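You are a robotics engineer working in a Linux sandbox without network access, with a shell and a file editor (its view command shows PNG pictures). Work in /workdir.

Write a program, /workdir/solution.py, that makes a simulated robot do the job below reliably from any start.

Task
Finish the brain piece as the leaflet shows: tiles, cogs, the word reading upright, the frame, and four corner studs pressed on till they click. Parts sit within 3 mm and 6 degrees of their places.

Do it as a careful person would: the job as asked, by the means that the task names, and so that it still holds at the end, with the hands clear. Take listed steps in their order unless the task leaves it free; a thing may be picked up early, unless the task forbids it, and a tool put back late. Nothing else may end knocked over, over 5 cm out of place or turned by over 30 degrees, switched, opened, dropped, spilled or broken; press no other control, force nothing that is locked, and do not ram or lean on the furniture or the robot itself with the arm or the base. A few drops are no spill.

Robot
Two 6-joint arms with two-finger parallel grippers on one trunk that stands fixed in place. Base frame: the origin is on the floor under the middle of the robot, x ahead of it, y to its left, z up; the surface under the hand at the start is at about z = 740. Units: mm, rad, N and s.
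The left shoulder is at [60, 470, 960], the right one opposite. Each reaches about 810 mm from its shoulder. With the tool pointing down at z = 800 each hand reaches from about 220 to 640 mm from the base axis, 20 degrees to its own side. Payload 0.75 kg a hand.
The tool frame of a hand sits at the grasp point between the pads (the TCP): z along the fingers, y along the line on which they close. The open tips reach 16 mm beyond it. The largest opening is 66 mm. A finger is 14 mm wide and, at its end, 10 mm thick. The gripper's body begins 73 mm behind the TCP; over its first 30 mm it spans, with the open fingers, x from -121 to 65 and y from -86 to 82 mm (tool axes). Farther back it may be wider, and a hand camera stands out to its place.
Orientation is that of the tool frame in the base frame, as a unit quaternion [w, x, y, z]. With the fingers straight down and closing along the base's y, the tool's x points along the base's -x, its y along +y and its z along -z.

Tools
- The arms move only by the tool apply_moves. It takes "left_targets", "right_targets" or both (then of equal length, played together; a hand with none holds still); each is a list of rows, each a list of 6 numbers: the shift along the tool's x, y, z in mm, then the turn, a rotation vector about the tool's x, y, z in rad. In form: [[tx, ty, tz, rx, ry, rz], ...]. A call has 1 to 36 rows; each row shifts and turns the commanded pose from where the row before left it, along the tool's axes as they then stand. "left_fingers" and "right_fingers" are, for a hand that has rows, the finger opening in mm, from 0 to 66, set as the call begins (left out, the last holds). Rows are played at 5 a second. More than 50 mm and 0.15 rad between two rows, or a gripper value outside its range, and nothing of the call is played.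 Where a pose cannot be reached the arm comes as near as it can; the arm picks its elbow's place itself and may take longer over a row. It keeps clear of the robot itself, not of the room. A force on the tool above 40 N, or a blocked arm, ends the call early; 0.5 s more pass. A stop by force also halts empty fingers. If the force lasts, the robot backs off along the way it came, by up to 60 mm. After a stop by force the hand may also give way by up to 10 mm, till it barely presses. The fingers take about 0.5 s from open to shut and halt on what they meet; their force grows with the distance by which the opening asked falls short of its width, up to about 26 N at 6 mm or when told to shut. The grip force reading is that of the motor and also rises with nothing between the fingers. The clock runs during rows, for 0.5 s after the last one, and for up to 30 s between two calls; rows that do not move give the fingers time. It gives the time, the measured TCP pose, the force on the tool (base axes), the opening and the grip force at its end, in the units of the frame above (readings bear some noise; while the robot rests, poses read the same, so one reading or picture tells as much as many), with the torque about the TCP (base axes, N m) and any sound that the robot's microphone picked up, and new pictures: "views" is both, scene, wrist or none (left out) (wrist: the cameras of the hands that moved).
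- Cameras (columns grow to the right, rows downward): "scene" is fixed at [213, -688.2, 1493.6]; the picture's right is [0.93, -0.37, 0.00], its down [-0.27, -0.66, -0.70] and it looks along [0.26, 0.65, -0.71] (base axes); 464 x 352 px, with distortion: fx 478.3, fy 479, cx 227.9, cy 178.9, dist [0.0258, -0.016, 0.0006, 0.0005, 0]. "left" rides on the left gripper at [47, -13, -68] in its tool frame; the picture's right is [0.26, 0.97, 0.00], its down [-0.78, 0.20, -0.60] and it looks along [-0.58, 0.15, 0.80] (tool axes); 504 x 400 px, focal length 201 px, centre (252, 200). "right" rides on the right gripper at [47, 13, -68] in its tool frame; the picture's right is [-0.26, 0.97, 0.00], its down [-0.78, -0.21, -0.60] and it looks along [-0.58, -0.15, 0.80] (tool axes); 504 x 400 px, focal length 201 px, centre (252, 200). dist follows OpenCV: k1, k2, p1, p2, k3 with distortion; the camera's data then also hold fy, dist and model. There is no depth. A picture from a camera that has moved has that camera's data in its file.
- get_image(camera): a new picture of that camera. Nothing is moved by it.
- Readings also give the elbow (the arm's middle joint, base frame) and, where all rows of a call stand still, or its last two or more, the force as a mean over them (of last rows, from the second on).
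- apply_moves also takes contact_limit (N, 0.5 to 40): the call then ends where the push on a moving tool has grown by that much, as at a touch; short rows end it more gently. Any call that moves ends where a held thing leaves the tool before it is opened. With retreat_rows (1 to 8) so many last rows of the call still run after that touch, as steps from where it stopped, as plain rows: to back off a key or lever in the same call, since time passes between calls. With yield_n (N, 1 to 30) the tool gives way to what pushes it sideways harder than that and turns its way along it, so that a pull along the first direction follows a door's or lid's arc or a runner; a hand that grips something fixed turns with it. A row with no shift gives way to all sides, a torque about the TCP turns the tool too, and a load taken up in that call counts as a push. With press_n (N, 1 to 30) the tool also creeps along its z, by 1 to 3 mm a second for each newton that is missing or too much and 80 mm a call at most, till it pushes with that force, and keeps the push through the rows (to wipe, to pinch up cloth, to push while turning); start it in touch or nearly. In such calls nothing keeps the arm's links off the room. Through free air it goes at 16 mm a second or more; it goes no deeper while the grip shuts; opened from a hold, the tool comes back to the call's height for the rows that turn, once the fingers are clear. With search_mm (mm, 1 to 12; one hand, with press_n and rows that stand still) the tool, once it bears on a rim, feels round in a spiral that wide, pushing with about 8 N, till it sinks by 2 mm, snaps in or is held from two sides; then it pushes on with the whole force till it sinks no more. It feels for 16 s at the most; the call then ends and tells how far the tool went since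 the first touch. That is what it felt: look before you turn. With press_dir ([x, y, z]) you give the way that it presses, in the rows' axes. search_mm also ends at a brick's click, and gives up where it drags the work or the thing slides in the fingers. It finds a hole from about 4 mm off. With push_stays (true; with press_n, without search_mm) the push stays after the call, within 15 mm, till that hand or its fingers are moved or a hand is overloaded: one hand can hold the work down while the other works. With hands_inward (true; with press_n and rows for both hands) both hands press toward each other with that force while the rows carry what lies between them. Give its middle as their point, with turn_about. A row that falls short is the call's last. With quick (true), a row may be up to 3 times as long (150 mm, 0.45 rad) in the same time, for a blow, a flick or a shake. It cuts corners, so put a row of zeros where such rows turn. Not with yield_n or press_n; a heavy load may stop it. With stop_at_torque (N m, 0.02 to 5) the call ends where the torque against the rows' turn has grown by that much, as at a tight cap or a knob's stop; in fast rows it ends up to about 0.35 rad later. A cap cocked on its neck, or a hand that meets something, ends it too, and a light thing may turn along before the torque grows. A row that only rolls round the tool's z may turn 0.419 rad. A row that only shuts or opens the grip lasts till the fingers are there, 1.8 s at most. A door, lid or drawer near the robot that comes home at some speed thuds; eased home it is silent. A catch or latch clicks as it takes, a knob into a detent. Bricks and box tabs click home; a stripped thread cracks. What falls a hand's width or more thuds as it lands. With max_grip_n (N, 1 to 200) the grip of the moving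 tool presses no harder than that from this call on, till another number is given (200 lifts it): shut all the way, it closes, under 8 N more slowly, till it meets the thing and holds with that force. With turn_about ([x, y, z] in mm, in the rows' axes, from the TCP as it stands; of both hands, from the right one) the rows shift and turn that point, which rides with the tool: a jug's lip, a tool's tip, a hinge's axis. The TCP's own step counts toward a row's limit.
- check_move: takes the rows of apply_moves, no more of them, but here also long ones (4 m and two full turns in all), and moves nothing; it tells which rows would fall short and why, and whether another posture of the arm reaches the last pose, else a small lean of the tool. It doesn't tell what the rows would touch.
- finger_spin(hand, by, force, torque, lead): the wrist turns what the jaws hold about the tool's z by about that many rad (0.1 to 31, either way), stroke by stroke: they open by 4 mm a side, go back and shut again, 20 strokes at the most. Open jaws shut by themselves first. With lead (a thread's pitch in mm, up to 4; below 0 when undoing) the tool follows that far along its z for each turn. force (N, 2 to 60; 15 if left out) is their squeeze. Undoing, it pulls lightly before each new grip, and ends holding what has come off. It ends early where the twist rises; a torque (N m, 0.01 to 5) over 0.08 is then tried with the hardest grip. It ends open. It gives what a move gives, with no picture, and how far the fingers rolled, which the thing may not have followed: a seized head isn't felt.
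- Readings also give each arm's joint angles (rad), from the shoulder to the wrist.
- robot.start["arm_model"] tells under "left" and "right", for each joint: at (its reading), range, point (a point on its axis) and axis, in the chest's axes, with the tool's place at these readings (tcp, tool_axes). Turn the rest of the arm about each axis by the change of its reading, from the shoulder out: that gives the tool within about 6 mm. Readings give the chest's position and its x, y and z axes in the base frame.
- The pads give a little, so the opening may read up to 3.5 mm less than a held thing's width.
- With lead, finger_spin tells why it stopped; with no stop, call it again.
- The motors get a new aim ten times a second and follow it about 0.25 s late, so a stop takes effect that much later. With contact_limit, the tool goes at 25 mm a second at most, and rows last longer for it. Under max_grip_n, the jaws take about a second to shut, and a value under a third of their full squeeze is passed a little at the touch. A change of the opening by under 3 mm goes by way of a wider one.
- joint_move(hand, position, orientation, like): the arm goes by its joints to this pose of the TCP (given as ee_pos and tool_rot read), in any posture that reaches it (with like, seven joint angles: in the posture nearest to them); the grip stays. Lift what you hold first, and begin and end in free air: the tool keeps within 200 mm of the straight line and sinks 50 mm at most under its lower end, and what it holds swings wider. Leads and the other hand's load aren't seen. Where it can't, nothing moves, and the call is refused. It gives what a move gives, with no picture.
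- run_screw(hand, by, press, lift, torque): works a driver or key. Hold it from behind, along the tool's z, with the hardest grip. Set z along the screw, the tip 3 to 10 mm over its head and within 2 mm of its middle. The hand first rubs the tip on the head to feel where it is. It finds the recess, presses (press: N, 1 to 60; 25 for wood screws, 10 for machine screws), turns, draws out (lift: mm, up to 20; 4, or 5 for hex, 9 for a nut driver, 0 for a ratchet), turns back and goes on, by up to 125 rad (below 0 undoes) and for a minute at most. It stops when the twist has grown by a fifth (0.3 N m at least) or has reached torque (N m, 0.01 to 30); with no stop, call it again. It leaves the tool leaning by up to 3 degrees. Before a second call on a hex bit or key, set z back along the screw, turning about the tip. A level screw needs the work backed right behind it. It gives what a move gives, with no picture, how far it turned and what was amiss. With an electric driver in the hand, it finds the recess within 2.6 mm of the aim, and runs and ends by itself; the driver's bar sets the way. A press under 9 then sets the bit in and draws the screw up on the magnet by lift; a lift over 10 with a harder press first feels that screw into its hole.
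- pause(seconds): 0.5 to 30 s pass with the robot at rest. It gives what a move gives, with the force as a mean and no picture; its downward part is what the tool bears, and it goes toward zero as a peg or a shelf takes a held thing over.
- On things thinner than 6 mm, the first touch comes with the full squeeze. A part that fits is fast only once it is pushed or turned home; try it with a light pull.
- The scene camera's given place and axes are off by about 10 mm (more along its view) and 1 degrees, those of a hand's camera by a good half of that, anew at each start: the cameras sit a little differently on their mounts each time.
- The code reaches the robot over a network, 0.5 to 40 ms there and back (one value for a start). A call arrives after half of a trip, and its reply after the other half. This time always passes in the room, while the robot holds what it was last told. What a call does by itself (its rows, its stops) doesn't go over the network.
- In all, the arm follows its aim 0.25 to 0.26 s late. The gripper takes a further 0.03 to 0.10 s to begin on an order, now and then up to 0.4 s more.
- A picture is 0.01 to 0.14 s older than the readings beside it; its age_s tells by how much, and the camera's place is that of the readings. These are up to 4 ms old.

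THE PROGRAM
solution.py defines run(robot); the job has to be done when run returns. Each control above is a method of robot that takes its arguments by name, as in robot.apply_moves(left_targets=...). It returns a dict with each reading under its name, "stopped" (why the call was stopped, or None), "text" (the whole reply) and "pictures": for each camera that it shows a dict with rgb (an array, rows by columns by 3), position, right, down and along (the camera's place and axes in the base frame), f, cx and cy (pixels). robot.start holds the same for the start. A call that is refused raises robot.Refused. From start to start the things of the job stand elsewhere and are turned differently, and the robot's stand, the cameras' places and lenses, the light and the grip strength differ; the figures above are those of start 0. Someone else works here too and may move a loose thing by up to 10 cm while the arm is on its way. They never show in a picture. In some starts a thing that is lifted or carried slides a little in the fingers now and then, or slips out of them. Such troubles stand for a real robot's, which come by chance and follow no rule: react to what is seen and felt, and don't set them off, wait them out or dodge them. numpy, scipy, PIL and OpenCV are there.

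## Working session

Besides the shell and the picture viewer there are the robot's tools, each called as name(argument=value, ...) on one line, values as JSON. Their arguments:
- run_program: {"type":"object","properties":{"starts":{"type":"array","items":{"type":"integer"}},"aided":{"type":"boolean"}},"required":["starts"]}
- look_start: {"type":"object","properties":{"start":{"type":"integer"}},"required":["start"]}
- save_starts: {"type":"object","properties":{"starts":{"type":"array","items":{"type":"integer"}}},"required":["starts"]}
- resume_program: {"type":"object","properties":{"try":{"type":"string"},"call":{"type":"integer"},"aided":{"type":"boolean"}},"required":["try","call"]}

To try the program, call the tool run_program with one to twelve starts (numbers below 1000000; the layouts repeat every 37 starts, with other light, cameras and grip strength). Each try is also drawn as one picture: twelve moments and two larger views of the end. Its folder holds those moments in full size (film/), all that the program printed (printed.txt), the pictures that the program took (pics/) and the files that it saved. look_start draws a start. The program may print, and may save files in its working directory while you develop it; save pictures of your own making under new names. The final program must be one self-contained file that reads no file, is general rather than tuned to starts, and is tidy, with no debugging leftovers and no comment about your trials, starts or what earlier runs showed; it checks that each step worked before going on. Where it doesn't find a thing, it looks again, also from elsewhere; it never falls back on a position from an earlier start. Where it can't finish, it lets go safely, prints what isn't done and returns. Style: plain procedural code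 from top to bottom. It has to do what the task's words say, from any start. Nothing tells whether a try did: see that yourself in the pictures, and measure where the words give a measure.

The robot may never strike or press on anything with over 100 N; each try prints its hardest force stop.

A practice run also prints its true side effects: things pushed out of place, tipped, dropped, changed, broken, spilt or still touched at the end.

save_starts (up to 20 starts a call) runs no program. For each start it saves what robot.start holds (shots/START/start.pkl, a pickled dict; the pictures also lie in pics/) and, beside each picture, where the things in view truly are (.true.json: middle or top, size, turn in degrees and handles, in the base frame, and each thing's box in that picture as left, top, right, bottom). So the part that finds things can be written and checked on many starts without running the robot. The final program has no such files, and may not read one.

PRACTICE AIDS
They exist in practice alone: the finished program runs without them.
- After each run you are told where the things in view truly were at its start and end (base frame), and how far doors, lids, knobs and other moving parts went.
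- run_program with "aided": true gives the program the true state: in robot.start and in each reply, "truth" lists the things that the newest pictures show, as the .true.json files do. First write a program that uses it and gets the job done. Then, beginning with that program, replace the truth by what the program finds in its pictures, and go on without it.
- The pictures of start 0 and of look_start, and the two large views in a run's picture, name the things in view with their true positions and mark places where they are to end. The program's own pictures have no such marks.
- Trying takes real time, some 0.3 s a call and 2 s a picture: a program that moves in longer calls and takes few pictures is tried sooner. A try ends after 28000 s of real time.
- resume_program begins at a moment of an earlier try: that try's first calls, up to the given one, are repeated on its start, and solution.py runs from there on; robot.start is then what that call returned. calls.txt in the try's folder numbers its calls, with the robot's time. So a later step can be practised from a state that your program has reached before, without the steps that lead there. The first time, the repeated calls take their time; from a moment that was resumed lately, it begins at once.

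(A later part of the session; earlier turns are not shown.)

```bash
cd /workdir; cat src/50_calib.py src/55_survey.py src/60_detect.py src/65_recognise.py
```

```text
# ---------------------------------------------------------------- maps of the table

MAP_LOW, MAP_HIGH = np.array([160.0, -680.0]), np.array([880.0, 680.0])


def map_grid(cell):
    return np.meshgrid(*(np.arange(low, high, cell) for low, high in zip(MAP_LOW, MAP_HIGH)), indexing="ij", sparse=True)


def table_map(job, view, z, cell, others=(), slant=2.1):
    """A view laid flat on the plane at height z (rows along x, columns along y), and where it holds."""
    _, camera, blocks, _ = sight_of(job, view, others)
    rows, columns = view["rgb"].shape[:2]
    grid = np.dstack(np.meshgrid(np.arange(0, columns, 4), np.arange(0, rows, 4))) + 1.5
    rays = unit(np.dstack([(grid - view["centre"]) / view["f"], np.ones(grid.shape[:2])]).reshape(-1, 3))
    sinking = -rays @ camera[2, :3]
    ends = rays * (camera[2, 3] - z) / np.maximum(sinking, 0.1)[:, None]
    free = (sinking > 1 / slant) & ~hidden(np.zeros(3), ends, blocks, 2.5)
    free = cv2.resize(np.uint8(free.reshape(grid.shape[:2])), (columns, rows), interpolation=cv2.INTER_NEAREST)
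    lens = np.array([[view["f"], 0, view["centre"][0]], [0, view["f"], view["centre"][1]], [0, 0, 1]])
    warp = lens @ (inverse(camera) @ [[0, cell, MAP_LOW[0]], [cell, 0, MAP_LOW[1]], [0, 0, z], [0, 0, 1]])[:3]
    x, y = map_grid(cell)
    flat, valid = (cv2.warpPerspective(picture, warp, (y.size, x.size), flags=cv2.WARP_INVERSE_MAP | way)
                   for picture, way in ((view["rgb"], cv2.INTER_LINEAR), (free, cv2.INTER_NEAREST)))
    return flat, (valid > 0) & (np.hypot(x - camera[0, 3], y - camera[1, 3]) < slant * (camera[2, 3] - z))


def match_pattern(flat, valid, cell, pattern, size, yaws):
    """Where a pattern (a function of u and v, 0 where it tells nothing) best fits a map."""
    best = (-1.0, None)
    valid = valid.astype(np.float32)
    flat = flat.astype(np.float32) * valid
    x, y = np.meshgrid(*[np.arange(-size, size + 1) * cell] * 2, indexing="ij")
    for yaw in yaws:
        wanted = pattern(x * np.cos(yaw) + y * np.sin(yaw), y * np.cos(yaw) - x * np.sin(yaw)).astype(np.float32)
        used = (wanted != 0).astype(np.float32)
        count, sum_a, sum_aa, sum_b, sum_bb, sum_ab = (
            cv2.filter2D(a, -1, b, borderType=cv2.BORDER_CONSTANT) for a, b in (
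                (valid, used), (flat, used), (flat * flat, used), (valid, wanted), (valid, wanted ** 2),
                (flat, wanted)))
        count = np.maximum(count, 1)
        spread = np.maximum(sum_aa - sum_a ** 2 / count, 0.02 * count) * np.maximum(sum_bb - sum_b ** 2 / count, 1)
        score = (sum_ab - sum_a * sum_b / count) / np.sqrt(spread) * np.sqrt(count / used.sum())
        at = np.unravel_index(np.argmax(score), score.shape)
        if score[at] > best[0]:
            best = (float(score[at]), (*(MAP_LOW + np.array(at) * cell), yaw))
    return best


def panel_pattern(u, v):
    out = np.where(np.maximum(abs(u), abs(v)) < 100, 0.3, np.where(np.maximum(abs(u), abs(v)) < 112, 1.1, 0))
    out[(abs(u - 11.8) < 51) & (abs(v - 12) < 53)] = 1.7
    for centre in POCKETS.values():
        out[np.maximum(abs(u - centre[0]), abs(v - centre[1])) < 10] = 0.2
    for centre in AXLES.values():
        out[np.hypot(u - centre[0], v - centre[1]) < 7] = 1.2
    return out


def spot_panel(job, view, yaws):
    """A score and the panel's rough pose in one view."""
    flat, valid = table_map(job, view, PANEL_Z + 2, 4.0)
    score, (x, y, yaw) = match_pattern(np.log(flat.mean(2) + 25), valid, 4.0, panel_pattern, 40, yaws)
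    return score, level(x, y, PANEL_Z, yaw)


# ---------------------------------------------------------------- calibration

def measure_fingers(job, hand, views):
    """Finds how the camera sits on the hand from the open fingers, which are dark in every view."""
    brightest = np.sort([view["raw"].mean(2) for view in views], axis=0)[-2].astype(np.float32)
    limit = cv2.threshold(brightest.astype(np.uint8), 0, 255, cv2.THRESH_OTSU)[0]
    outline_only = cv2.GaussianBlur(np.float32(200) * (brightest > 0.8 * limit), (0, 0), 1)
    to_camera = frame_shift_matrix(inverse(MOUNT[hand]))
    stiffness, fit = to_camera.T @ held_to(ARM_SPREAD[6:12]) @ to_camera, {"pose": np.eye(4)}
    for gray, reaches in ((outline_only, (40, 40, 30, 20, 12, 8, 5)), (brightest, (3, 2, 2))):
        sight = (dict(views[0], rgb=np.dstack([gray] * 3)), MOUNT[hand], [], 0)
        fit = fit_shape(finger_shape(66.0), fit["pose"], [sight], np.eye(4), stiffness, reaches)
    if fit["match"] > 0.6:
        job[hand]["mount"] = inverse(fit["pose"]) @ MOUNT[hand]
        job[hand]["errors"][6:12] = untwist(inverse(MOUNT[hand]) @ job[hand]["mount"])
    return fit["match"] > 0.6


def calibration_misses(job, hand, errors, panel):
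    """How badly an arm's errors and the panel's pose explain all that its camera has measured."""
    arm, mount = job[hand], camera_mount(hand, errors)
    misses = [untwist(mount @ inverse(arm["mount"])) / [0.4, 0.15, 0.4, 0.3 * DEG, 0.3 * DEG, 0.2 * DEG]]
    for joints, seen, root in arm["keys"]:
        misses.append(root @ untwist(mount @ seen @ inverse(panel) @ true_tool(hand, joints, errors)))
    return np.array(misses)


def calibrate(job, rounds=2):
    """Fits the errors of both arms and the panel's place to all key views."""
    size = len(ARM_SPREAD)
    scale = np.r_[ARM_SPREAD, ARM_SPREAD, 100, 100, 1]
    state = np.r_[job["left"]["errors"], job["right"]["errors"], job["panel"][:2, 3], yaw_of(job["panel"])]
    for _ in range(rounds):
        normal = np.diag(np.r_[np.ones(2 * size), 0.01, 0.01, 0.01])
        pull = np.r_[-state[:-3] / scale[:-3], 0, 0, 0]
        for number, hand in enumerate(HANDS):
            if "mount" not in job[hand]:
                continue
            columns = np.r_[number * size:(number + 1) * size, 2 * size:2 * size + 3]
            tries = [state[columns] + nudge for nudge in np.vstack([0 * columns, np.diag(scale[columns] * 1e-4)])]
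            misses = np.array([calibration_misses(job, hand, own[:-3], level(own[-3], own[-2], PANEL_Z, own[-1]))
                               for own in tries])
            weight = np.repeat(1 / np.sqrt(1 + (misses[0] ** 2).sum(1) / 20), 6)
            slopes = (misses[1:] - misses[0]).reshape(len(columns), -1) / 1e-4
            normal[np.ix_(columns, columns)] += (slopes * weight) @ slopes.T
            pull[columns] -= slopes @ (weight * misses[0].ravel())
        state = state + np.linalg.solve(normal, pull) * scale
    job["left"]["errors"], job["right"]["errors"] = state[:size], state[size:-3]
    job["panel"] = level(state[-3], state[-2], PANEL_Z, state[-1])


def track_panel(job, view, start, spread, reaches, others=()):
    """The panel's pose as one view shows it; spread tells how far off the tool may be."""
    to_tool = frame_shift_matrix(inverse(view_tool(job, view)) @ start)
    stiffness = to_tool.T @ held_to([spread] * 3 + [spread * 0.2 * DEG] * 3) @ to_tool
    return fit_shape(job["panel shape"], start, [sight_of(job, view, others)], start, stiffness, reaches)


def add_key(job, view, fit):
    """Keeps a view of the panel for the calibration."""
    hand = view["hand"]
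    seen = inverse(view_tool(job, view)) @ fit["pose"]
    to_panel = frame_shift_matrix(inverse(seen))
    information = to_panel.T @ fit["information"] @ to_panel + held_to([30] * 3 + [0.2] * 3)
    spread = np.linalg.inv(information) + np.diag(np.array([0.2] * 3 + [0.06 * DEG] * 3) ** 2)
    in_camera = inverse(view_camera(job, view)) @ fit["pose"]
    job[hand]["keys"].append((view["joints"], in_camera, np.linalg.cholesky(np.linalg.inv(spread)).T))


# ---------------------------------------------------------------- the first look round

# Poses of the left hand as x, y, z, heading and lean (degrees); the right hand mirrors them.
REST = (310, 400, 980, 0, 0)
SURVEY = [(310, 330, 950, 10, -8), (330, 170, 950, -35, -5), (400, 30, 940, -75, 8), (400, 70, 900, -5, 5),
          (470, 60, 950, -5, 22), (520, 230, 960, -25, 14), (480, 400, 950, 25, 8)]


def mirrored(hand, x, y, z, heading, lean):
    return pose(tool_rot(heading * SIDE[hand] * DEG, lean * DEG), (x, y * SIDE[hand], z))


def start_job(robot):
    job = {"robot": robot, "panel shape": panel_shape(), "kinds": part_kinds(), "maps": {},
           "placed": [], "loose": [], "mistaken": []}
    for hand in HANDS:
        job[hand] = {"errors": np.zeros(len(ARM_SPREAD)), "aim": read_pose(robot.start, hand),
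                     "band": DEAD_BAND.copy(), "balance": np.ones(3, np.float32), "keys": []}
    take_readings(job, robot.start)
    return job


def learn_arm(job, hand, views):
    """Calibrates an arm on those of its views that show the panel; False if too few do."""
    for view in views:
        if "panel" not in job:
            score, start = spot_panel(job, view, np.arange(0, 360, 7.5) * DEG)
        elif len(job[hand]["keys"]) < 3:
            score, start = spot_panel(job, view, yaw_of(job["panel"]) + np.arange(-9, 10, 3) * DEG)
        else:
            score, start = 1.0, job["panel"]
        fit = track_panel(job, view, start, 15, (10, 8, 6, 4, 3, 2, 2))
        if score > 0.45 and fit["match"] > 0.7 and fit["count"] > 150:
            job.setdefault("panel", start)
            add_key(job, view, fit)
            calibrate(job)
    return len(job[hand]["keys"]) >= 2


def survey(job, hand, stations):
    views = [move(job, hand, [mirrored(hand, *station)], rest=3, opening=66, look=True) for station in stations]
    move(job, hand, [mirrored(hand, *REST)])
    return views


# ---------------------------------------------------------------- finding things

MAP_CELL = 2.0
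LEAST_CONTRAST = 0.22


def in_frame(frame, x, y):
    """Places on the map in a level frame's own axes."""
    x, y = x - frame[0, 3], y - frame[1, 3]
    return x * frame[0, 0] + y * frame[1, 0], x * frame[0, 1] + y * frame[1, 1]


def balance_colours(job, hand, views):
    """Scales a camera's colours so that the board round the panel is gray."""
    u, v = in_frame(job["panel"], *map_grid(4.0))
    around = (np.maximum(abs(u), abs(v)) > 115) & (np.hypot(u, v) < 190)
    colours = np.vstack([flat[valid & around] for flat, valid in (table_map(job, view, BOARD_Z, 4.0) for view in views)])
    blueness = colours[:, 2] / (colours[:, 0] + 1)
    job[hand]["balance"] *= 130 / np.median(colours[blueness > np.median(blueness)], axis=0)
    for view in views:
        view["rgb"] = view["raw"] * job[hand]["balance"]


def evidence_maps(job, views, z, others=(), slant=2.1):
    """For each tint, how strongly the views show it at each place, and where they see at all."""
    x, y = map_grid(MAP_CELL)
    maps = {tint: np.zeros((x.size, y.size), np.float32) for tint in (RED, TEAL, GOLD, GRAY, LIGHT, DARK)}
    weights = np.zeros((x.size, y.size), np.float32)
    for view in views:
        flat, valid = table_map(job, view, z, MAP_CELL, others, slant)
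        if not valid.any():
            continue
        eye = view_camera(job, view)[:3, 3]
        weight = (100 * (eye[2] - z) / ((x - eye[0]) ** 2 + (y - eye[1]) ** 2 + (eye[2] - z) ** 2))[valid] ** 4
        colours = flat[valid]
        shade = np.clip(colours.mean(1), 1, 255)
        usual = np.full(valid.shape, np.median(shade), np.uint8)
        usual[valid] = shade
        shown = {tint: likeness(colours, tint) for tint in (RED, TEAL, GOLD, GRAY)}
        shown[LIGHT] = ramp(shade / np.maximum(cv2.medianBlur(usual, 41)[valid], 80), 1.03, 1.35) * shown[GRAY]
        shown[DARK] = 1 - ramp(colours.min(1), 60, 190)
        for tint in maps:
            maps[tint][valid] += weight * shown[tint]
        weights[valid] += weight
    return {tint: maps[tint] / (weights + 1e-12) for tint in maps}, weights > 0


def remember(job, views, slant):
    """Writes what the views show into the job's maps of the table."""
    maps, seen = evidence_maps(job, views, BOARD_Z + 7, [job["leaflet"]], slant)
    job["maps"] = {tint: np.where(seen, maps[tint], job["maps"].get(tint, np.float32(0))) for tint in maps}


def scan(evidence, depth, reach, yaws, inside, outside, coarse=1):
    """The best contrast between the inside of a figure and its surround at each place, and its yaw.

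    depth(u, v) tells how far a point lies inside the figure; inside and outside are ranges of it.
    """
    count = int(reach / MAP_CELL / coarse)
    x, y = np.meshgrid(*[np.arange(-count, count + 1) * MAP_CELL * coarse] * 2, indexing="ij")
    small = cv2.resize(evidence, None, fx=1 / coarse, fy=1 / coarse, interpolation=cv2.INTER_AREA)
    best, best_yaw = np.full(small.shape, -1, np.float32), np.zeros(small.shape, np.float32)
    for yaw in yaws:
        deep = depth(*in_frame(level(0, 0, 0, yaw), x, y))
        inner, outer = ((deep >= low) & (deep < high) for low, high in (inside, outside))
        score = cv2.filter2D(small, -1, np.float32(inner / inner.sum() - outer / outer.sum()),
                             borderType=cv2.BORDER_CONSTANT)
        best_yaw[score > best] = yaw
        best = np.maximum(best, score)
    return (cv2.resize(best, evidence.shape[::-1], interpolation=cv2.INTER_CUBIC),
            cv2.resize(best_yaw, evidence.shape[::-1], interpolation=cv2.INTER_NEAREST))


def box_depth(half_u, half_v):
    return lambda u, v: np.minimum(half_u - abs(u), half_v - abs(v))


def peak(score, yaws, z):
    at = np.unravel_index(np.argmax(score), score.shape)
    return float(score[at]), level(*(MAP_LOW + np.array(at) * MAP_CELL), z, float(yaws[at]))


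def find_furniture(job, views):
    """Finds the board and the leaflet's stand; False if either isn't seen."""
    maps, _ = evidence_maps(job, views, TABLE_Z + 3)
    score, yaws = scan(maps[GRAY], box_depth(160, 390), 440, np.arange(-12, 12.1, 0.5) * DEG, (0, 12), (-12, 0))
    board_score, board = peak(score, yaws, TABLE_Z)
    score, yaws = scan(1 - maps[DARK], lambda u, v: np.where(u < 30, np.minimum(u, 210 - abs(v)), 99), 240,
                       np.arange(-20, 20.1, 1) * DEG, (0, 20), (-12, 0))
    u, v = in_frame(board, *map_grid(MAP_CELL))
    leaflet_score, leaflet = peak(score * (u > 140) * (abs(v) < 300), yaws, TABLE_Z)
    stand = [[x, y, z] for y in (-212.0, 212.0) for x, z in ((-5, 0), (-5, 6), (128, 268), (200, 268), (200, 0))]
    job["board"] = board, shape([], [box_corners((-160, -390, -5), (160, 390, BOARD_Z - TABLE_Z))])
    job["leaflet"] = leaflet, shape([], [np.array(stand)])
    return board_score > 0.3 and leaflet_score > 0.15


def board_depth(job, x, y):
    return box_depth(160, 390)(*in_frame(job["board"][0], x, y))


def table_depth(job, x, y):
    u, v = in_frame(job["board"][0], x, y)
    return box_depth(300, 515)(u - 88, v)


def ground_at(job, x, y):
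    on_panel = box_depth(100, 100)(*in_frame(job["panel"], x, y)) > 0
    return np.where(on_panel, PANEL_Z, np.where(board_depth(job, x, y) > 0, BOARD_Z, TABLE_Z))


def middle_of(thing):
    return carry(thing["pose"], UP * thing["kind"]["size"][2] / 2)


def footprint(kind, frame):
    """How far each place on the map lies inside a part's outline."""
    u, v = in_frame(frame, *map_grid(MAP_CELL))
    half = kind["size"] / 2
    return box_depth(*half[:2])(u, v) if half[0] > half[1] else half[0] - np.hypot(u, v)


def forget(job, thing, margin=10):
    """Wipes a thing from the maps."""
    flat = level(*middle_of(thing), yaw_of(thing["pose"]))
    job["maps"][thing["kind"]["colour"]] *= footprint(thing["kind"], flat) < -margin


def detect(job):
    """Lists the loose parts that the maps show, as many of each kind as are still needed."""
    x, y = map_grid(MAP_CELL)
    u, v = in_frame(job["leaflet"][0], x, y)
    free = (table_depth(job, x, y) > -5) & ~((u > -8) & (abs(v) < 214))
    maps = {tint: evidence * free for tint, evidence in job["maps"].items()}
    u, v = in_frame(job["panel"], x, y)
    for centre in CORNERS + list(AXLES.values()):
        maps[GOLD] *= np.hypot(u - centre[0], v - centre[1]) > 12
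    maps[LIGHT] *= box_depth(58, 59)(u - 12, v - 12) < 0
    for thing in job["placed"]:
        maps[thing["kind"]["colour"]] *= footprint(thing["kind"], thing["pose"]) < -20
    for thing in job["mistaken"]:
        maps[thing["kind"]["colour"]] *= footprint(thing["kind"], thing["pose"]) < 0
    job["loose"] = []
    for kind in sorted(job["kinds"].values(), key=lambda kind: -kind["size"][0]):
        half, evidence = kind["size"] / 2, maps[kind["colour"]]
        if half[0] > half[1]:
            depth, turns = box_depth(*half[:2]), np.arange(0, 180, 3 if half[0] > 50 else 10) * DEG
        else:
            depth, turns = (lambda u, v: half[0] - np.hypot(u, v)), [0.0]
        needed = sum(name == kind["name"] for name, _ in STEPS) - sum(thing["kind"] is kind for thing in job["placed"])
        for _ in range(needed):
            score, yaws = scan(evidence, depth, half[0] + 14, turns, (1, 99), (-11, -4), 2 if half[0] > 50 else 1)
            best, frame = peak(score, yaws, 0)
            if best > LEAST_CONTRAST:
                evidence *= footprint(kind, frame) < -8
                frame[2, 3] = ground_at(job, *frame[:2, 3])
                job["loose"].append({"kind": kind, "pose": frame, "score": best})


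# ---------------------------------------------------------------- telling how a part lies

LEAST_MATCH = 0.45
CUBE_TURNS = np.round(Rotation.create_group("O").as_matrix())


def about_middle(kind, rot):
    """The pose, in a part's frame, that turns it about its middle."""
    middle = UP * kind["size"][2] / 2
    return pose(rot, middle - rot @ middle)


def likely_poses(job, thing, tilts):
    """Poses in which a part may lie about where it was spotted, tilted by each of the rotation vectors."""
    kind, middle, yaw = thing["kind"], middle_of(thing), yaw_of(thing["pose"])
    if kind["name"] == "stud":
        rots = [np.eye(3), rot_x(np.pi)] + [rot_z(turn * DEG) @ rot_x(np.pi / 2) for turn in range(0, 360, 30)]
    elif "bar" in kind["name"]:
        rots = [rot_z(yaw + turn * DEG) @ rot_x(roll * DEG) for turn in (-3, 0, 3) for roll in (0, 90, 180, 270)]
    elif kind["name"] == "word":
        rots = [rot_z(yaw + turn * DEG) for turn in range(-15, 16, 5)]
    else:
        rots = [rot_z(turn * DEG) for turn in (range(0, 90, 10) if "tile" in kind["name"] else range(0, 40, 7))]
    frames = []
    for rot, tilt in product(rots, tilts):
        rot = cv2.Rodrigues(tilt)[0] @ rot
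        frame = pose(rot, middle - rot @ UP * kind["size"][2] / 2)
        corners = carry(frame, kind["corners"])
        frames.append(shift(0, 0, (ground_at(job, *corners[:, :2].T) - corners[:, 2]).max()) @ frame)
    return frames


def marked_side(kind, frame, sights):
    """Of the poses in which a block's outline looks the same, that which best fits the mark seen or not seen."""
    best = (-np.inf, frame)
    for rot in CUBE_TURNS:
        if abs(abs(rot) @ kind["size"] - kind["size"]).max() < 2:
            other = frame @ about_middle(kind, rot)
            score = mark_match(kind, other, sights)
            if score is None:
                score = 0.25 if other[2, 2] < -0.5 else 0.3
            best = max(best, (score, other), key=lambda pair: pair[0])
    return best[1]


def slope_under(job, thing):
    """The axis about which a step in the ground may tilt a part; zero on flat ground."""
    corners = carry(thing["pose"], thing["kind"]["corners"])[:, :2]
    away = corners - corners.mean(0)
    ground = ground_at(job, *(corners + 4 * unit(away)).T)
    uphill = np.linalg.lstsq(away, ground - ground.mean(), rcond=None)[0]
    return unit(np.array([uphill[1], -uphill[0], 0])) * (np.ptp(ground) > 0)


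def recognise(job, thing, views):
    """Measures a spotted part's pose in close views; False if they don't show it."""
    kind, sights = thing["kind"], [sight_of(job, view) for view in views]
    spread, most = [4, 4, 3] + [4 * DEG] * 3, min(25 * DEG, 8 / kind["size"][0] + 2 * DEG)
    fit = locate(kind, likely_poses(job, thing, [np.zeros(3)]), shift_grid(12, 1.5), sights, spread, 6)
    thing["pose"] = fit["pose"] if fit["match"] > LEAST_MATCH else thing["pose"]
    axis = slope_under(job, thing)
    if axis.any() or fit["match"] < LEAST_MATCH + 0.1:
        tilts = np.outer([0.35, 0.7, 1], axis * most) if axis.any() else ring((0, 0), most * 0.8, 0, 6)
        other = locate(kind, likely_poses(job, thing, tilts), shift_grid(10, 2, (-3, 0, 3)), sights, spread, 6)
        fit = other if other["match"] > fit["match"] + (0.01 if axis.any() else 0.08) else fit
    thing["pose"], thing["match"] = fit["pose"], fit["match"]
    if kind["mark"]:
        thing["pose"] = marked_side(kind, fit["pose"], sights)
    if kind["turns"] == ROUND and abs(fit["pose"][2, 2]) < 0.5:
        thing["pose"] = fit["pose"] @ level(0, 0, 0, np.arctan2(fit["pose"][2, 1], fit["pose"][2, 0]))
    uneven, rest = slope_under(job, thing).any(), resting_frame(thing)
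    resting = thing["pose"] @ rest
    if tilt_of(resting) < 8 * DEG and not uneven and thing["pose"][2, 2] > -0.5:
        thing["pose"] = level(*resting[:3, 3], yaw_of(resting)) @ inverse(rest)
    thing["askew"] = kind["name"] == "stud" and (uneven or tilt_of(resting) > 8 * DEG)
    return fit["match"] > LEAST_MATCH
```

```bash
cd /workdir; cat src/70_plan.py src/75_hand.py src/90_main.py; cat dev/wrap.py dev/build.sh dev/only.py
```

```text
# ---------------------------------------------------------------- planning

PLANNED_REACH = 596.0
LEANS = np.arange(-30, 51, 5) * DEG
# Cuts through a finger: z, x from and to, and y from and to beyond the tip.
FINGER_CUTS = [(16.5, -2, 9, 0, 4), (10, -4, 10.5, 0, 7), (2, -6.5, 11.5, 1, 10), (-8, -10, 13.5, 2, 13),
               (-21, -14, 16, 3, 18), (-35, -19, 20, 4, 45), (-55, -26, 24, 6, 55)]
BODY_POINTS = ([(x, y, -73) for x in (-35, 35) for y in (-86, -43, 0, 43, 86)]
               + [(x, y, z) for y in (-28, 0, 28) for x, z in ((68, -73), (47, -64), (-80, -73), (-121, -73), (-121, -135))]
               + [(x, y, -200) for x in (-45, 45) for y in (-45, 45)])
TIP = np.array([3.5, 0, 16.2])


def obstacles(job, skip=None):
    return ([job["board"], job["leaflet"], (job["panel"], job["panel shape"])]
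            + [(thing["pose"], thing["kind"]) for thing in job["placed"] + job["loose"] if thing is not skip])


def height_maps(job, skip=None):
    """The height of everything on a millimetre grid: with a slight margin, with a wide one, and its lows."""
    x, y = map_grid(1.0)
    top = np.full((x.size, y.size), TABLE_Z, np.float32)
    for frame, model in obstacles(job, skip):
        corners = carry(frame, model["corners"])[:, :2] - MAP_LOW
        rows, columns = (slice(max(int(low), 0), max(int(high) + 2, 0)) for low, high in zip(corners.min(0), corners.max(0)))
        for planes in model["solids"]:
            nx, ny, nz, offset = moved_solid(frame, planes).T[..., None, None]
            nz = np.where(abs(nz) < 1e-6, 1e-6, nz)
            z = -(nx * x[rows] + ny * y[:, columns] + offset) / nz
            upper, lower = np.where(nz > 0, z, np.inf).min(0), np.where(nz < 0, z, -np.inf).max(0)
            top[rows, columns] = np.maximum(top[rows, columns], np.where(upper > lower, upper, 0))
    near, wide = (cv2.getStructuringElement(cv2.MORPH_ELLIPSE, (size, size)) for size in (5, 17))
    return {"near": cv2.dilate(top, near), "wide": cv2.dilate(top, wide),
            "low": cv2.erode(np.where(table_depth(job, x, y) > 0, top, np.float32(0)), wide)}


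def look_up(heights, points):
    cells = np.clip(np.round(points[..., :2] - MAP_LOW).astype(int), 0, np.array(heights.shape) - 1)
    return heights[cells[..., 0], cells[..., 1]]


def hand_points(widths, gap):
    """Points on the hand, for each width of a grip that opens by the gap on each side."""
    fingers = np.array([(x, side * y, z, side) for z, x0, x1, y0, y1 in FINGER_CUTS for side in (-1, 1)
                        for x in (x0, (x0 + x1) / 2, x1) for y in (y0, (y0 + y1 + gap) / 2, y1 + gap)])
    points = np.vstack([fingers, np.c_[BODY_POINTS, np.zeros(len(BODY_POINTS))]])
    return points[:, :3] + np.multiply.outer(np.asarray(widths) / 2, np.outer(points[:, 3], [0, 1, 0]))


def carry_all(frames, points):
    return points @ frames[..., :3, :3].swapaxes(-1, -2) + frames[..., None, :3, 3]


def within_limits(hand, tools, reach):
    joints = backward(hand, tools) / DEG
    return ((wrist_reach(hand, tools) < reach) & (joints[..., 1] < 64) & (joints[..., 2] < 65) & (abs(joints[..., 3]) < 75)
            & (joints[..., 4] > 18) & (joints[..., 4] < 118) & (abs(joints[..., 5]) < 165))


def tool_costs(world, hand, tools, widths, gap):
    """How awkward each tool pose is; endless where the arm can't take it or the hand would touch something."""
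    costs = np.full(tools.shape[:-2], np.inf)
    able = within_limits(hand, tools, PLANNED_REACH)
    tools = tools[able]
    points = carry_all(tools, hand_points(np.broadcast_to(widths, able.shape)[able], gap))
    touching, crowded = (points[..., 2] - look_up(world[name], points) < 0.3 for name in ("near", "wide"))
    joints = backward(hand, tools)
    cost = (((1 + tools[:, 2, 2]) * 12) + (tools[:, 2, 1] / 0.12) ** 2 + (joints[:, 5] / 2.5) ** 2 + (joints[:, 3] / 0.9) ** 2
            + (np.maximum(wrist_reach(hand, tools) - 560, 0) / 28) ** 2 + 0.25 * crowded.sum(1))
    costs[able] = np.where(touching.any(1), np.inf, cost)
    return costs


def resting_frame(thing):
    """The frame at a part's middle, within the part, whose axes are its own and whose z points up the most."""
    rot = max(Rotation.create_group("O").as_matrix(), key=lambda rot: (thing["pose"][:3, :3] @ rot)[2, 2] + 1e-3 * rot.trace())
    return pose(np.round(rot), UP * thing["kind"]["size"][2] / 2)


def grasp_table(kind, rest, rough=False):
    """The ways to hold a part that rests like this: tool poses in the part's frame, like ones along the first axis.

    Rough ways meet the part askew; they only serve to fetch it from where no square grip reaches.
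    """
    upright, on_end, is_round = rest[2, 2] > 0.5, abs(rest[2, 2]) > 0.5, kind["turns"] == ROUND
    extent, rows = abs(rest[:3, :3]).T @ kind["size"], []
    turns, count = kind["turns"] if upright else 1, ROUND if is_round and on_end else 4
    offsets = {200: np.arange(-20, 66, 16 if rough else 8), 60: (-14, 0, 14)}.get(kind["size"][0], (0,))
    skews = np.array([0] if count == ROUND or not rough else [-30, -15, 0, 15, 30]) * DEG
    rolls = np.array([-18, -9, 0, 9, 18] if rough else [0]) * DEG
    for heading in np.arange(count // turns) * 2 * np.pi / count:
        ahead, closing = rot_z(heading).T[:2]
        width = kind["size"][0] if count == ROUND else abs(closing) @ extent
        if width > 61 or (is_round and abs(rest[2, :3] @ closing) > 0.5):
            continue
        for lean, offset, higher, skew, roll in product(LEANS, offsets if width < 50 else (0,), (0, 3), skews, rolls):
            if upright:
                contact = UP * (kind["grip"] + 5.5 * abs(np.sin(lean)) + higher - extent[2] / 2)
            else:
                contact = UP * (higher / 2 - 1) - rest[2, :3] * 2.5 * is_round
            rot = rot_z(heading + skew) @ rot_x(roll) @ tool_rot(0, lean)
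            wide = width / np.cos(skew) + 24 * abs(np.tan(skew)) + 10 * abs(np.sin(roll))
            cost = (0.6 * higher + 3 * (width > 50) + (skew / 0.2) ** 2
                    + (((offset - 44) / 30) ** 2 if extent[0] > 100 else abs(offset) / 10))
            if wide < 62 and (BODY_POINTS @ rot[2]).min() - TIP @ rot[2] + contact[2] > extent[2] / 2 + 4:
                rows.append((rest @ pose(rot, contact - offset * ahead - rot @ TIP), wide, cost, lean, heading))
    table = dict(zip(("tools", "width", "cost", "lean", "heading"), map(np.array, zip(*rows))))
    return dict(table, tools=np.array([level(0, 0, 0, turn * 2 * np.pi / turns) @ table["tools"] for turn in range(turns)]))


def grasp_costs(world, hand, frame, table, gap, wanted=True):
    """For each way to hold a part at this pose, its cost and which of the like ones is best."""
    costs = np.full(table["tools"].shape[:2], np.inf)
    wanted = np.broadcast_to(wanted, costs.shape[1])
    if wanted.any():
        costs[:, wanted] = tool_costs(world, hand, frame @ table["tools"][:, wanted], table["width"][wanted], gap)
    return costs.min(0), costs.argmin(0)


def free_spots(world, kind):
    """Level poses on bare, flat ground with room for a part and the fingers round it."""
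    half = kind["size"][:2] / 2 + [4, 12] if kind["size"][0] > 100 else np.full(2, kind["size"][0] / 2 + 14)
    patch = np.array([(u, v, 0) for u, v in product(*(np.linspace(-reach, reach, int(reach / 6) + 2) for reach in half))])
    places = np.array(list(product(np.arange(230, 620, 12.0), np.arange(-408, 409, 24.0), [0])))
    found = []
    for yaw in np.arange(0, 360, 30) * DEG:
        spots = np.tile(level(0, 0, 0, yaw), (len(places), 1, 1))
        spots[:, :3, 3] = places
        spots[:, 2, 3] = look_up(world["near"], carry_all(spots, patch)).max(1)
        lows = look_up(world["low"], carry_all(spots, patch * [*np.maximum(1 - 16 / half, 0), 0])).min(1)
        found.append(spots[(spots[:, 2, 3] < BOARD_Z + 0.5) & (spots[:, 2, 3] - lows < 0.5)])
    return np.vstack(found)


def plan_entry(hand, table, choice, like, put, final):
    return {"hand": hand, "grasp": table["tools"][like, choice], "width": table["width"][choice], "put": put,
            "final": final}


def plan_transfer(job, world, thing, goal, table, picks):
    """Straight to the goal if one hand can do that, else to a spot from which one can; None if there is no way."""
    kind = thing["kind"]
    ends = {hand: grasp_costs(world, hand, shift(0, 0, 1.5) @ goal, table, 2.5) for hand in HANDS}
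    places = {hand: ends[hand][0] + table["cost"] for hand in HANDS}
    hand = min(HANDS, key=lambda hand: (picks[hand][0] + places[hand]).min())
    choice = np.argmin(picks[hand][0] + places[hand])
    if np.isfinite(picks[hand][0][choice] + places[hand][choice]) and not thing.get("askew"):
        put = goal @ table["tools"][ends[hand][1][choice], choice]
        return plan_entry(hand, table, choice, picks[hand][1][choice], put, True)
    if not any(np.isfinite(picks[hand][0]).any() for hand in HANDS):
        return None
    spots = free_spots(world, kind)
    spots = spots[np.arctan2(spots[:, 1, 0], spots[:, 0, 0]) % (2 * np.pi) < 2 * np.pi / kind["turns"] - 0.01]
    giver, taker = (min(HANDS, key=lambda hand: costs[hand].min()) for costs in ({h: picks[h][0] for h in HANDS}, places))
    far = np.maximum(*(np.linalg.norm(spots[:, :2, 3] - shoulder(hand)[:2], axis=1) for hand in (giver, taker)))
    near = np.linalg.norm(spots[:, :2, 3] - thing["pose"][:2, 3], axis=1)
    best, found = (np.inf, None), 0
    for spot in spots[np.argsort(np.maximum(far, 480) + 0.1 * near)][:500]:
        onward = min((grasp_costs(world, hand, spot, table, 5, np.isfinite(places[hand]))[0] + places[hand]).min() for hand in HANDS)
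        for hand in HANDS if np.isfinite(onward) else ():
            puts, likes = grasp_costs(world, hand, spot, table, 5, np.isfinite(picks[hand][0]))
            costs = onward + puts + picks[hand][0] + table["cost"]
            choice = np.argmin(costs)
            found += np.isfinite(costs[choice])
            if costs[choice] < best[0]:
                put = spot @ table["tools"][likes[choice], choice]
                best = costs[choice], plan_entry(hand, table, choice, picks[hand][1][choice], put, False)
        if found > 25:
            break
    return best[1]


def plan_set_down(world, thing, rest, table, picks, turns):
    """Brings a part to a handy spot, tipping it toward upright by one of the given turns on the way."""
    kind, best = thing["kind"], (np.inf, None)
    spots = free_spots(world, kind)
    wanted_tilt = 0 if rest[2, 2] > -0.5 else np.pi / 2
    for hand, turn in product(HANDS, np.array(turns) * DEG):
        away = np.linalg.norm(spots[:, :2, 3] - shoulder(hand)[:2], axis=1)
        awkward = ((away - 420) / 70) ** 2 + np.linalg.norm(spots[:, :2, 3] - thing["pose"][:2, 3], axis=1) / 200
        costs = picks[hand][0] + table["cost"] + 12 * (1 - np.cos(table["lean"] + turn)) + 3 * (abs(turn) < 65 * DEG)
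        tipped = np.array([pose(rot_y(-turn) @ rot_z(-heading)) @ inverse(rest) for heading in table["heading"]])
        useful = (abs(np.arccos(np.clip(tipped[:, 2, 2], -1, 1)) - wanted_tilt) < 35 * DEG) | (turn == 0)
        costs[~useful | (table["lean"] + turn < LEANS[0] - 0.01) | (table["lean"] + turn > LEANS[-1] + 0.01)] = np.inf
        for choice in [choice for choice in np.argsort(costs)[:6] if np.isfinite(costs[choice])]:
            targets = spots @ shift(0, 0, -carry(tipped[choice], kind["corners"])[:, 2].min()) @ tipped[choice]
            tools = targets @ table["tools"][0, choice]
            order = np.argsort(awkward + 1e3 * ~within_limits(hand, tools, PLANNED_REACH))[:400]
            total = costs[choice] + awkward[order] + tool_costs(world, hand, tools[order], table["width"][choice], 5)
            if len(total) and total.min() < best[0]:
                best = total.min(), plan_entry(hand, table, choice, picks[hand][1][choice],
                                               tools[order[np.argmin(total)]], False)
    return best[1]


def plan_move(job, thing, goal):
    """The next pick and put that brings a part toward its goal, or None."""
    world, rest = height_maps(job, thing), resting_frame(thing)
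    for gap, rough in ((5, False), (2.5, False), (4, True)):
        table = grasp_table(thing["kind"], rest, rough)
        picks = {hand: grasp_costs(world, hand, thing["pose"], table, gap) for hand in HANDS}
        if rough:
            plan = None
        elif rest[2, 2] > 0.5:
            plan = plan_transfer(job, world, thing, goal, table, picks)
        else:
            plan = plan_set_down(world, thing, rest, table, picks, (-70, -60, 60, 70))
        if not plan and gap < 5:
            plan = plan_set_down(world, thing, rest, table, picks, (0,))
        if plan:
            return dict(plan, gap=gap, rough=rough)
    return None


# ---------------------------------------------------------------- getting about

CARRY_Z = 803.0


def raised(frame, height):
    return shift(0, 0, height) @ frame


def travel(job, hand, tool, load=(), drop=0, **options):
    """Moves to a pose by the shortest of a few routes that is clear; the load lists points that ride along."""
    for other in HANDS:
        if other != hand and not job[other]["parked"]:
            park(job, other)
    job[hand]["parked"] = False
    points = np.vstack([hand_points(66.0, 0), *load])
    heights, start, routes = height_maps(job)["wide"], tool_now(job, hand), []
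    for higher, back in product((0, 40, 90), (0, 60, 120, 200)):
        stops = [raised(end, max(CARRY_Z + higher - carry(end, points)[:, 2].min(), least))
                 for end, least in ((start, 0), (tool, drop))]
        stops[1:1] = [shift(-back, 0, 0) @ stop for stop in stops if back]
        steps = np.array([step for ends in zip(stops, stops[1:]) for step in glide(hand, *ends, 15)])
        swept = carry_all(steps, points)
        brushing = np.maximum(look_up(heights, swept) + 6 - swept[..., 2], 0).max(1).sum()
        routes.append((5 * brushing + 100 * (~within_limits(hand, steps, MOST_REACH + 4)).sum() + higher + back, stops))
    stops = min(routes, key=lambda route: route[0])[1]
    note("  travel", hand, "%.0f" % min(route[0] for route in routes), tool[:3, 3])  #DBG
    return move(job, hand, [stop for stop in stops if min(abs(stop - end).max() for end in (start, tool)) > 3] + [tool],
                **options)


def park(job, hand):
    travel(job, hand, mirrored(hand, *REST))
    job[hand]["parked"] = True


def viewpoints(job, thing):
    """A hand and two poses side by side from which its camera sees a part well."""
    kind, middle, best = thing["kind"], middle_of(thing), (np.inf,)
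    world, length = height_maps(job, thing), kind["size"][0]
    marks = middle + np.outer(np.linspace(-0.5, 0.5, 7) * length, thing["pose"][:3, 0])
    for hand, far in product(HANDS, (75, 120)):
        rots = [tool_rot(azimuth(hand, middle) + turn * DEG, lean * DEG)
                for turn in range(-75, 76, 15) for lean in range(-10, 46, 5)]
        tools = np.array([[pose(rot, middle - rot @ (22, aside, far + 0.45 * length)) for rot in rots] for aside in (-45, 45)])
        local = (marks - tools[..., None, :3, 3]) @ tools[..., :3, :3]
        unseen = hidden(MOUNT[hand][:3, 3], local.reshape(-1, 3), finger_solids(66.0), 3).reshape(local.shape[:-1])
        unseen |= ~in_picture(job[hand]["lens"], carry(inverse(MOUNT[hand]), local), 15)
        rays = middle + unit(carry_all(tools, MOUNT[hand][None, :3, 3]) - middle) * np.arange(15, 90, 5)[:, None]
        covered = (look_up(world["near"], rays) > rays[..., 2]).any(-1)
        costs = (tool_costs(world, hand, tools, 66.0, 0) + 8 * unseen.mean(-1) + 6 * covered).sum(0)
        cost = costs.min() + far / 20 + job[hand]["parked"] + np.linalg.norm(middle - shoulder(hand)) / 100
        if cost < best[0]:
            best = (cost, hand, list(tools[:, np.argmin(costs)]))
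    return best[1:]


def inspect(job, spotted):
    """Looks closely where a part was spotted; returns it with its measured pose, or None if it isn't there."""
    found = viewpoints(job, spotted)
    views = []
    if found:
        hand, tools = found
        views = [travel(job, hand, tools[0], opening=66, look=True), move(job, hand, tools[1:], look=True)]
        remember(job, views, 1.9)
    detect(job)
    alike = [(np.linalg.norm((middle_of(thing) - middle_of(spotted))[:2]), number)
             for number, thing in enumerate(job["loose"]) if thing["kind"] is spotted["kind"]]
    distance, number = min(alike, default=(np.inf, None))
    thing = job["loose"].pop(number) if distance < 25 else spotted
    known = bool(views) and recognise(job, thing, views)
    note("  inspect", spotted["kind"]["name"], "dist %.0f" % distance, known, "%.2f" % thing.get("match", 0), middle_of(thing), "tilt %.0f yaw %.0f" % (tilt_of(thing["pose"]) / DEG, yaw_of(thing["pose"]) / DEG), thing.get("askew"))  #DBG
    for view in views: snap(job, "inspect", view, [(thing["pose"], thing["kind"])])  #DBG
    if known:
        job["loose"].append(thing)
        return thing
    if distance < 25:
        job["mistaken"].append(thing)
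    return None


# ---------------------------------------------------------------- picking up

def still_there(job, thing, view):
    """Corrects a part's pose by a view from just above it."""
    fit = fit_shape(thing["kind"], thing["pose"], [sight_of(job, view)], thing["pose"],
                    held_to([1.5, 1.5, 1.0, 0.7 * DEG, 0.7 * DEG, 1.5 * DEG]), (7, 5, 4, 3, 2, 2))
    note("  hover %.2f n %d" % (fit["match"], fit["count"]), fit["pose"][:3, 3] - thing["pose"][:3, 3], untwist(inverse(thing["pose"]) @ fit["pose"])[3:] / DEG)  #DBG
    snap(job, "hover", view, [(fit["pose"], thing["kind"])])  #DBG
    if fit["match"] > 0.35:
        thing["pose"] = fit["pose"]
    return fit["match"] > 0.35


def measure_held(job, hold, view):
    """Fits the pose of the held part in the tool frame; False if the view doesn't show it there."""
    kind, sight = hold["kind"], sight_of(job, view, margin=0.7)
    sights = [(view, inverse(view_tool(job, view)) @ sight[1], *sight[2:])]
    to_tool = frame_shift_matrix(shift(*-TIP) @ hold["pose"])
    spin = 6 if kind["turns"] == ROUND else 1
    stiffness = to_tool.T @ held_to([1.0, 0.4, 0.6, 0.6 * DEG, 1.0 * DEG, 0.6 * DEG]) @ to_tool
    stiffness[5, :] /= spin
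    stiffness[:, 5] /= spin
    fit = fit_shape(kind, hold["pose"], sights, hold["pose"], stiffness, (6, 4, 3, 2, 2))
    note("  held %.2f n %d w %.1f" % (fit["match"], fit["count"], view["width"]), untwist(fit["pose"] @ inverse(hold["pose"]))[3:] / DEG, fit["pose"][:3, 3] - hold["pose"][:3, 3])  #DBG
    snap(job, "held", view, [(view_tool(job, view) @ fit["pose"], kind)])  #DBG
    if fit["match"] > 0.35:
        hold["pose"] = fit["pose"]
    return fit["match"] > 0.35


def pick(job, thing, plan):
    """Takes a part; returns how it is held, or None with the hand empty and clear of it."""
    hand, grasp, kind = plan["hand"], plan["grasp"], thing["kind"]
    up = (thing["pose"] @ resting_frame(thing))[:3, 2]
    above, opening = shift(*20 * up), min(plan["width"] + 2 * plan["gap"], 66)
    view = travel(job, hand, raised(above @ thing["pose"] @ grasp, 30), opening=66, look=True)
    if not still_there(job, thing, view):
        return None
    view = move(job, hand, [above @ thing["pose"] @ grasp], opening=opening, look=True)
    if not still_there(job, thing, view):
        return None
    tool = thing["pose"] @ grasp
    left = lower(job, hand, shift(*TIP), tool @ shift(*TIP), 4.5, 0, up[:2] / up[2])
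    if left < 4:
        send(job, hand, [eased(job, hand)])
        send(job, hand, [], opening=0)
    note("  closed w %.1f of %.1f" % (job[hand]["width"], plan["width"]), carry(inverse(tool_now(job, hand)) @ tool, TIP) - TIP, job["reply"][hand + "_grasp_force"])  #DBG
    if left >= 4 or job[hand]["width"] < 8:
        let_go(job, hand, opening)
        return None
    hold = {"hand": hand, "kind": kind, "pose": inverse(tool_now(job, hand)) @ thing["pose"]}
    hold["pose"][1, 3] -= carry(hold["pose"] @ grasp, TIP)[1]
    job["loose"] = [other for other in job["loose"] if other is not thing]
    forget(job, thing)
    view = move(job, hand, [raised(above @ tool, 15)], look=True)
    measure_held(job, hold, view)
    return hold


def let_go(job, hand, opening):
    send(job, hand, [], opening=opening)
    return move(job, hand, [raised(tool_now(job, hand), 35)], stride=12)


# ---------------------------------------------------------------- putting down

def load_of(hold):
    kind = hold["kind"]
    half = kind["size"] / 2
    return carry(hold["pose"], list(product(np.linspace(-half[0], half[0], 9), (-half[1], half[1]), (0, 2 * half[2]))))


def set_down(job, hold, plan):
    """Puts the held part on the ground; returns where it should now lie."""
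    hand, kind = hold["hand"], hold["kind"]
    view = travel(job, hand, raised(plan["put"], 18), load_of(hold), 20, look=True)
    measure_held(job, hold, view)
    corners = carry(plan["put"] @ hold["pose"], kind["corners"])
    tool = raised(plan["put"], (ground_at(job, *corners[:, :2].T) - corners[:, 2]).max())
    lower(job, hand, np.eye(4), tool, 6)
    thing = {"kind": kind, "pose": tool_now(job, hand) @ hold["pose"]}
    let_go(job, hand, min(plan["width"] + 9, 66))
    return thing


def placed_things(job):
    return [(thing["pose"], thing["kind"]) for thing in job["placed"]]


def local_panel(job, views, start, hold=None):
    """The panel's pose as the views near one place show it."""
    sights = [sight_of(job, view, placed_things(job) + ([(view_tool(job, view) @ hold["pose"], hold["kind"])] if hold else []))
              for view in views]
    to_tool = frame_shift_matrix(inverse(view_tool(job, views[-1])) @ start)
    stiffness = to_tool.T @ held_to([1.5] * 3 + [0.4 * DEG] * 3) @ to_tool
    fit = fit_shape(job["panel shape"], start, sights, job["panel"], stiffness, (6, 4, 3, 2, 2))
    at = carry(inverse(start), view_tool(job, views[-1])[:3, 3])  #DBG
    note("  panel %.2f n %d" % (fit["match"], fit["count"]), carry(fit["pose"], at) - carry(job["panel"], at), untwist(inverse(job["panel"]) @ fit["pose"])[3:] / DEG)  #DBG
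    snap(job, "panel", views[-1], [(fit["pose"], job["panel shape"])], placed_things(job) + ([(view_tool(job, views[-1]) @ hold["pose"], hold["kind"])] if hold else []))  #DBG
    return fit


def nearest_turn(kind, goal, frame):
    """The goal, turned by the part's symmetry to lie nearest to a pose."""
    turn = yaw_of(inverse(goal) @ frame)
    return goal @ level(0, 0, 0, turn if kind["turns"] == ROUND else turn - wrap(turn, 2 * np.pi / kind["turns"]))


def spiral(job, hand, radius):
    """Circles outward and back with the light push that the aim now has."""
    parts = np.linspace(0, 1, 25)[1:]
    radii, angles = radius * np.minimum(parts / 0.6, 1), parts * 6 * np.pi
    nudge(job, hand, list(np.c_[radii * np.cos(angles), radii * np.sin(angles), 0 * parts]) + [np.zeros(3)])


def insert(job, hold, plan, place):
    """Guides the held part into its place on the panel and lets go; True if it went in."""
    hand, kind, panel = hold["hand"], hold["kind"], job["panel"]
    entry = kind["entry"]
    for attempt in range(3):
        goal = nearest_turn(kind, panel @ place, plan["put"] @ hold["pose"])
        view = travel(job, hand, raised(goal, entry + 18) @ inverse(hold["pose"]), load_of(hold), 20, look=True)
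        measure_held(job, hold, view)
        panel = local_panel(job, [view], panel, hold)["pose"]
        goal = nearest_turn(kind, panel @ place, tool_now(job, hand) @ hold["pose"])
        left = lower(job, hand, hold["pose"], goal, 2.3, entry)
        for radius in (1.8, 2.8):
            if left > entry - 3:
                spiral(job, hand, radius)
                note("  spiral", radius)  #DBG
                left = lower(job, hand, hold["pose"], goal, 1.5, entry + 3)
        view = send(job, hand, [], look=True)
        measure_held(job, hold, view)
        left = (tool_now(job, hand) @ hold["pose"] - goal)[2, 3]
        note("  left %.1f" % left)  #DBG
        if left < entry - 2.5:
            break
    if kind["name"] == "stud":
        for force in (8, 15, 22, 30):
            send(job, hand, [job[hand]["aim"]] * 8, press_n=force, press_dir=list(-tool_now(job, hand)[2, :3]))
            note("  pressed", force, untwist(inverse(goal) @ tool_now(job, hand) @ hold["pose"])[:3], job["reply"][hand + "_force"], job["reply"]["text"].split("chest axes")[-1][50:], {k: v for k, v in job["reply"].items() if not any(w in k for w in ("left", "right", "chest", "pictures", "truth", "text"))})  #DBG
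        measure_held(job, hold, send(job, hand, [], look=True))
        note("  aim check", untwist(inverse(job[hand]["aim"]) @ read_pose(job["reply"], hand)))  #DBG
    frame = nearest_turn(kind, panel @ place, tool_now(job, hand) @ hold["pose"])
    let_go(job, hand, min(plan["width"] + 5, 66))
    note("  aim check", untwist(inverse(job[hand]["aim"]) @ read_pose(job["reply"], hand)))  #DBG
    view = send(job, hand, [], opening=66, look=True)
    fit = fit_shape(kind, frame, [sight_of(job, view, [(panel, job["panel shape"])])], frame, held_to([2, 2, 2, 0.1, 0.1, 0.2]), (6, 4, 3, 2, 2))
    note("  check %.2f" % fit["match"], untwist(inverse(frame) @ fit["pose"]) * [1, 1, 1, 57, 57, 57])  #DBG
    snap(job, "check", view, [(fit["pose"], kind)], [(panel, job["panel shape"])])  #DBG
    job["placed"].append({"kind": kind, "pose": job["panel"] @ inverse(panel) @ frame})
    return True


# ---------------------------------------------------------------- the job

def look_round(job):
    """Calibrates both arms and maps the table; False if the panel or the furniture isn't found."""
    views = {}
    for hand in HANDS:
        move(job, hand, [mirrored(hand, *REST)])
    for hand in HANDS:
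        views[hand] = survey(job, hand, SURVEY)
        job[hand].update(parked=True, lens=views[hand][0])
        if not (measure_fingers(job, hand, views[hand]) and learn_arm(job, hand, [views[hand][i] for i in (2, 3, 1, 4, 5, 0)])):
            return False
    for hand in HANDS:
        balance_colours(job, hand, views[hand])
    found = find_furniture(job, views["left"] + views["right"])
    remember(job, views["left"] + views["right"], 2.1)
    detect(job)
    note("SURVEY", found, job["panel"][:2, 3], yaw_of(job["panel"]) / DEG, [(t["kind"]["name"], "%.2f" % t["score"], *t["pose"][:2, 3].astype(int).tolist()) for t in job["loose"]])  #DBG
    return found


def do_step(job, name, place):
    goal, spotted = job["panel"] @ place, None
    for _ in range(8):
        alike = [thing for thing in job["loose"] if thing["kind"]["name"] == name]
        spotted = spotted or min(alike, key=lambda thing: np.linalg.norm(thing["pose"][:2, 3] - goal[:2, 3]), default=None)
        if not spotted:
            return False
        thing, spotted = inspect(job, spotted), None
        plan = thing and plan_move(job, thing, goal)
        if plan: note("  plan", plan["hand"], "final", plan["final"], "gap", plan["gap"], "rough", plan["rough"], "lean %.0f %.0f" % (180 - tilt_of(thing["pose"] @ plan["grasp"]) / DEG, 180 - tilt_of(plan["put"]) / DEG), plan["put"][:3, 3])  #DBG
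        hold = plan and pick(job, thing, plan)
        if hold and not plan["final"]:
            spotted = set_down(job, hold, plan)
        elif hold and insert(job, hold, plan, place):
            return True
    return False


def run(robot):
    robot = Logged(robot)  #DBG
    job = start_job(robot)
    if not look_round(job):
        print("The panel, the board or the leaflet wasn't found; nothing is done.")
        return
    for number, (name, place) in enumerate(STEPS):
        if number not in ONLY: continue  #DBG
        note("STEP", number, name); checkpoint(job, number)  #DBG
        if not do_step(job, name, place):
            print("Not done:", name)
    for hand in HANDS:
        if not job[hand]["parked"]:
            park(job, hand)


# ======== dev wrapper
import pickle, time, os
ONLY = range(13)
CALLS = [0, 0.0, time.time()]
class Logged:
    def __init__(s, robot):
        s.r = robot; s.start = robot.start; s.Refused = robot.Refused; s.f = open('log.pkl', 'wb')
    def __getattr__(s, name):
        def call(**a):
            r = getattr(s.r, name)(**a); CALLS[0] += 1; CALLS[1] = r.get('time', CALLS[1])
            pickle.dump((name, a, {k: v for k, v in r.items() if k != 'pictures'}), s.f); s.f.flush()
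            return r
        return call
np.set_printoptions(suppress=True, linewidth=200, precision=2)
def note(*a):
    with open('notes.txt', 'a') as f: print('%d|%.0f|%.0f' % (CALLS[0], CALLS[1], time.time() - CALLS[2]), *a, file=f)
def snap(job, tag, view, items, others=()):
    name = lambda m: m.get('name', 'panel')
    with open('snaps.pkl', 'ab') as f:
        pickle.dump(dict(call=CALLS[0], tag=tag, view={k: v for k, v in view.items() if k != 'rgb'}, items=[(p, name(m)) for p, m in items], others=[(p, name(m)) for p, m in others],
                         errors={h: job[h]['errors'] for h in HANDS}, balance=job[view['hand']]['balance'], panel=job['panel']), f)
def checkpoint(job, number):
    pickle.dump({k: v for k, v in job.items() if k not in ('robot', 'reply')}, open('job%d.pkl' % number, 'wb'))
def keep(name, obj):
    pickle.dump(obj, open(name, 'wb'))
#!/bin/bash
# usage: build.sh [extra files...]  -> solution.py with debug wrapper ; build.sh final -> clean file
cd /workdir; cat src/*.py | grep -v '#DBG' > dev/core.py
if [ "$1" = final ]; then cp dev/core.py solution.py; else cat src/*.py dev/wrap.py "$@" > solution.py; fi
python3 -m py_compile solution.py dev/core.py
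ONLY = (0, 1, 2, 3, 4)
```

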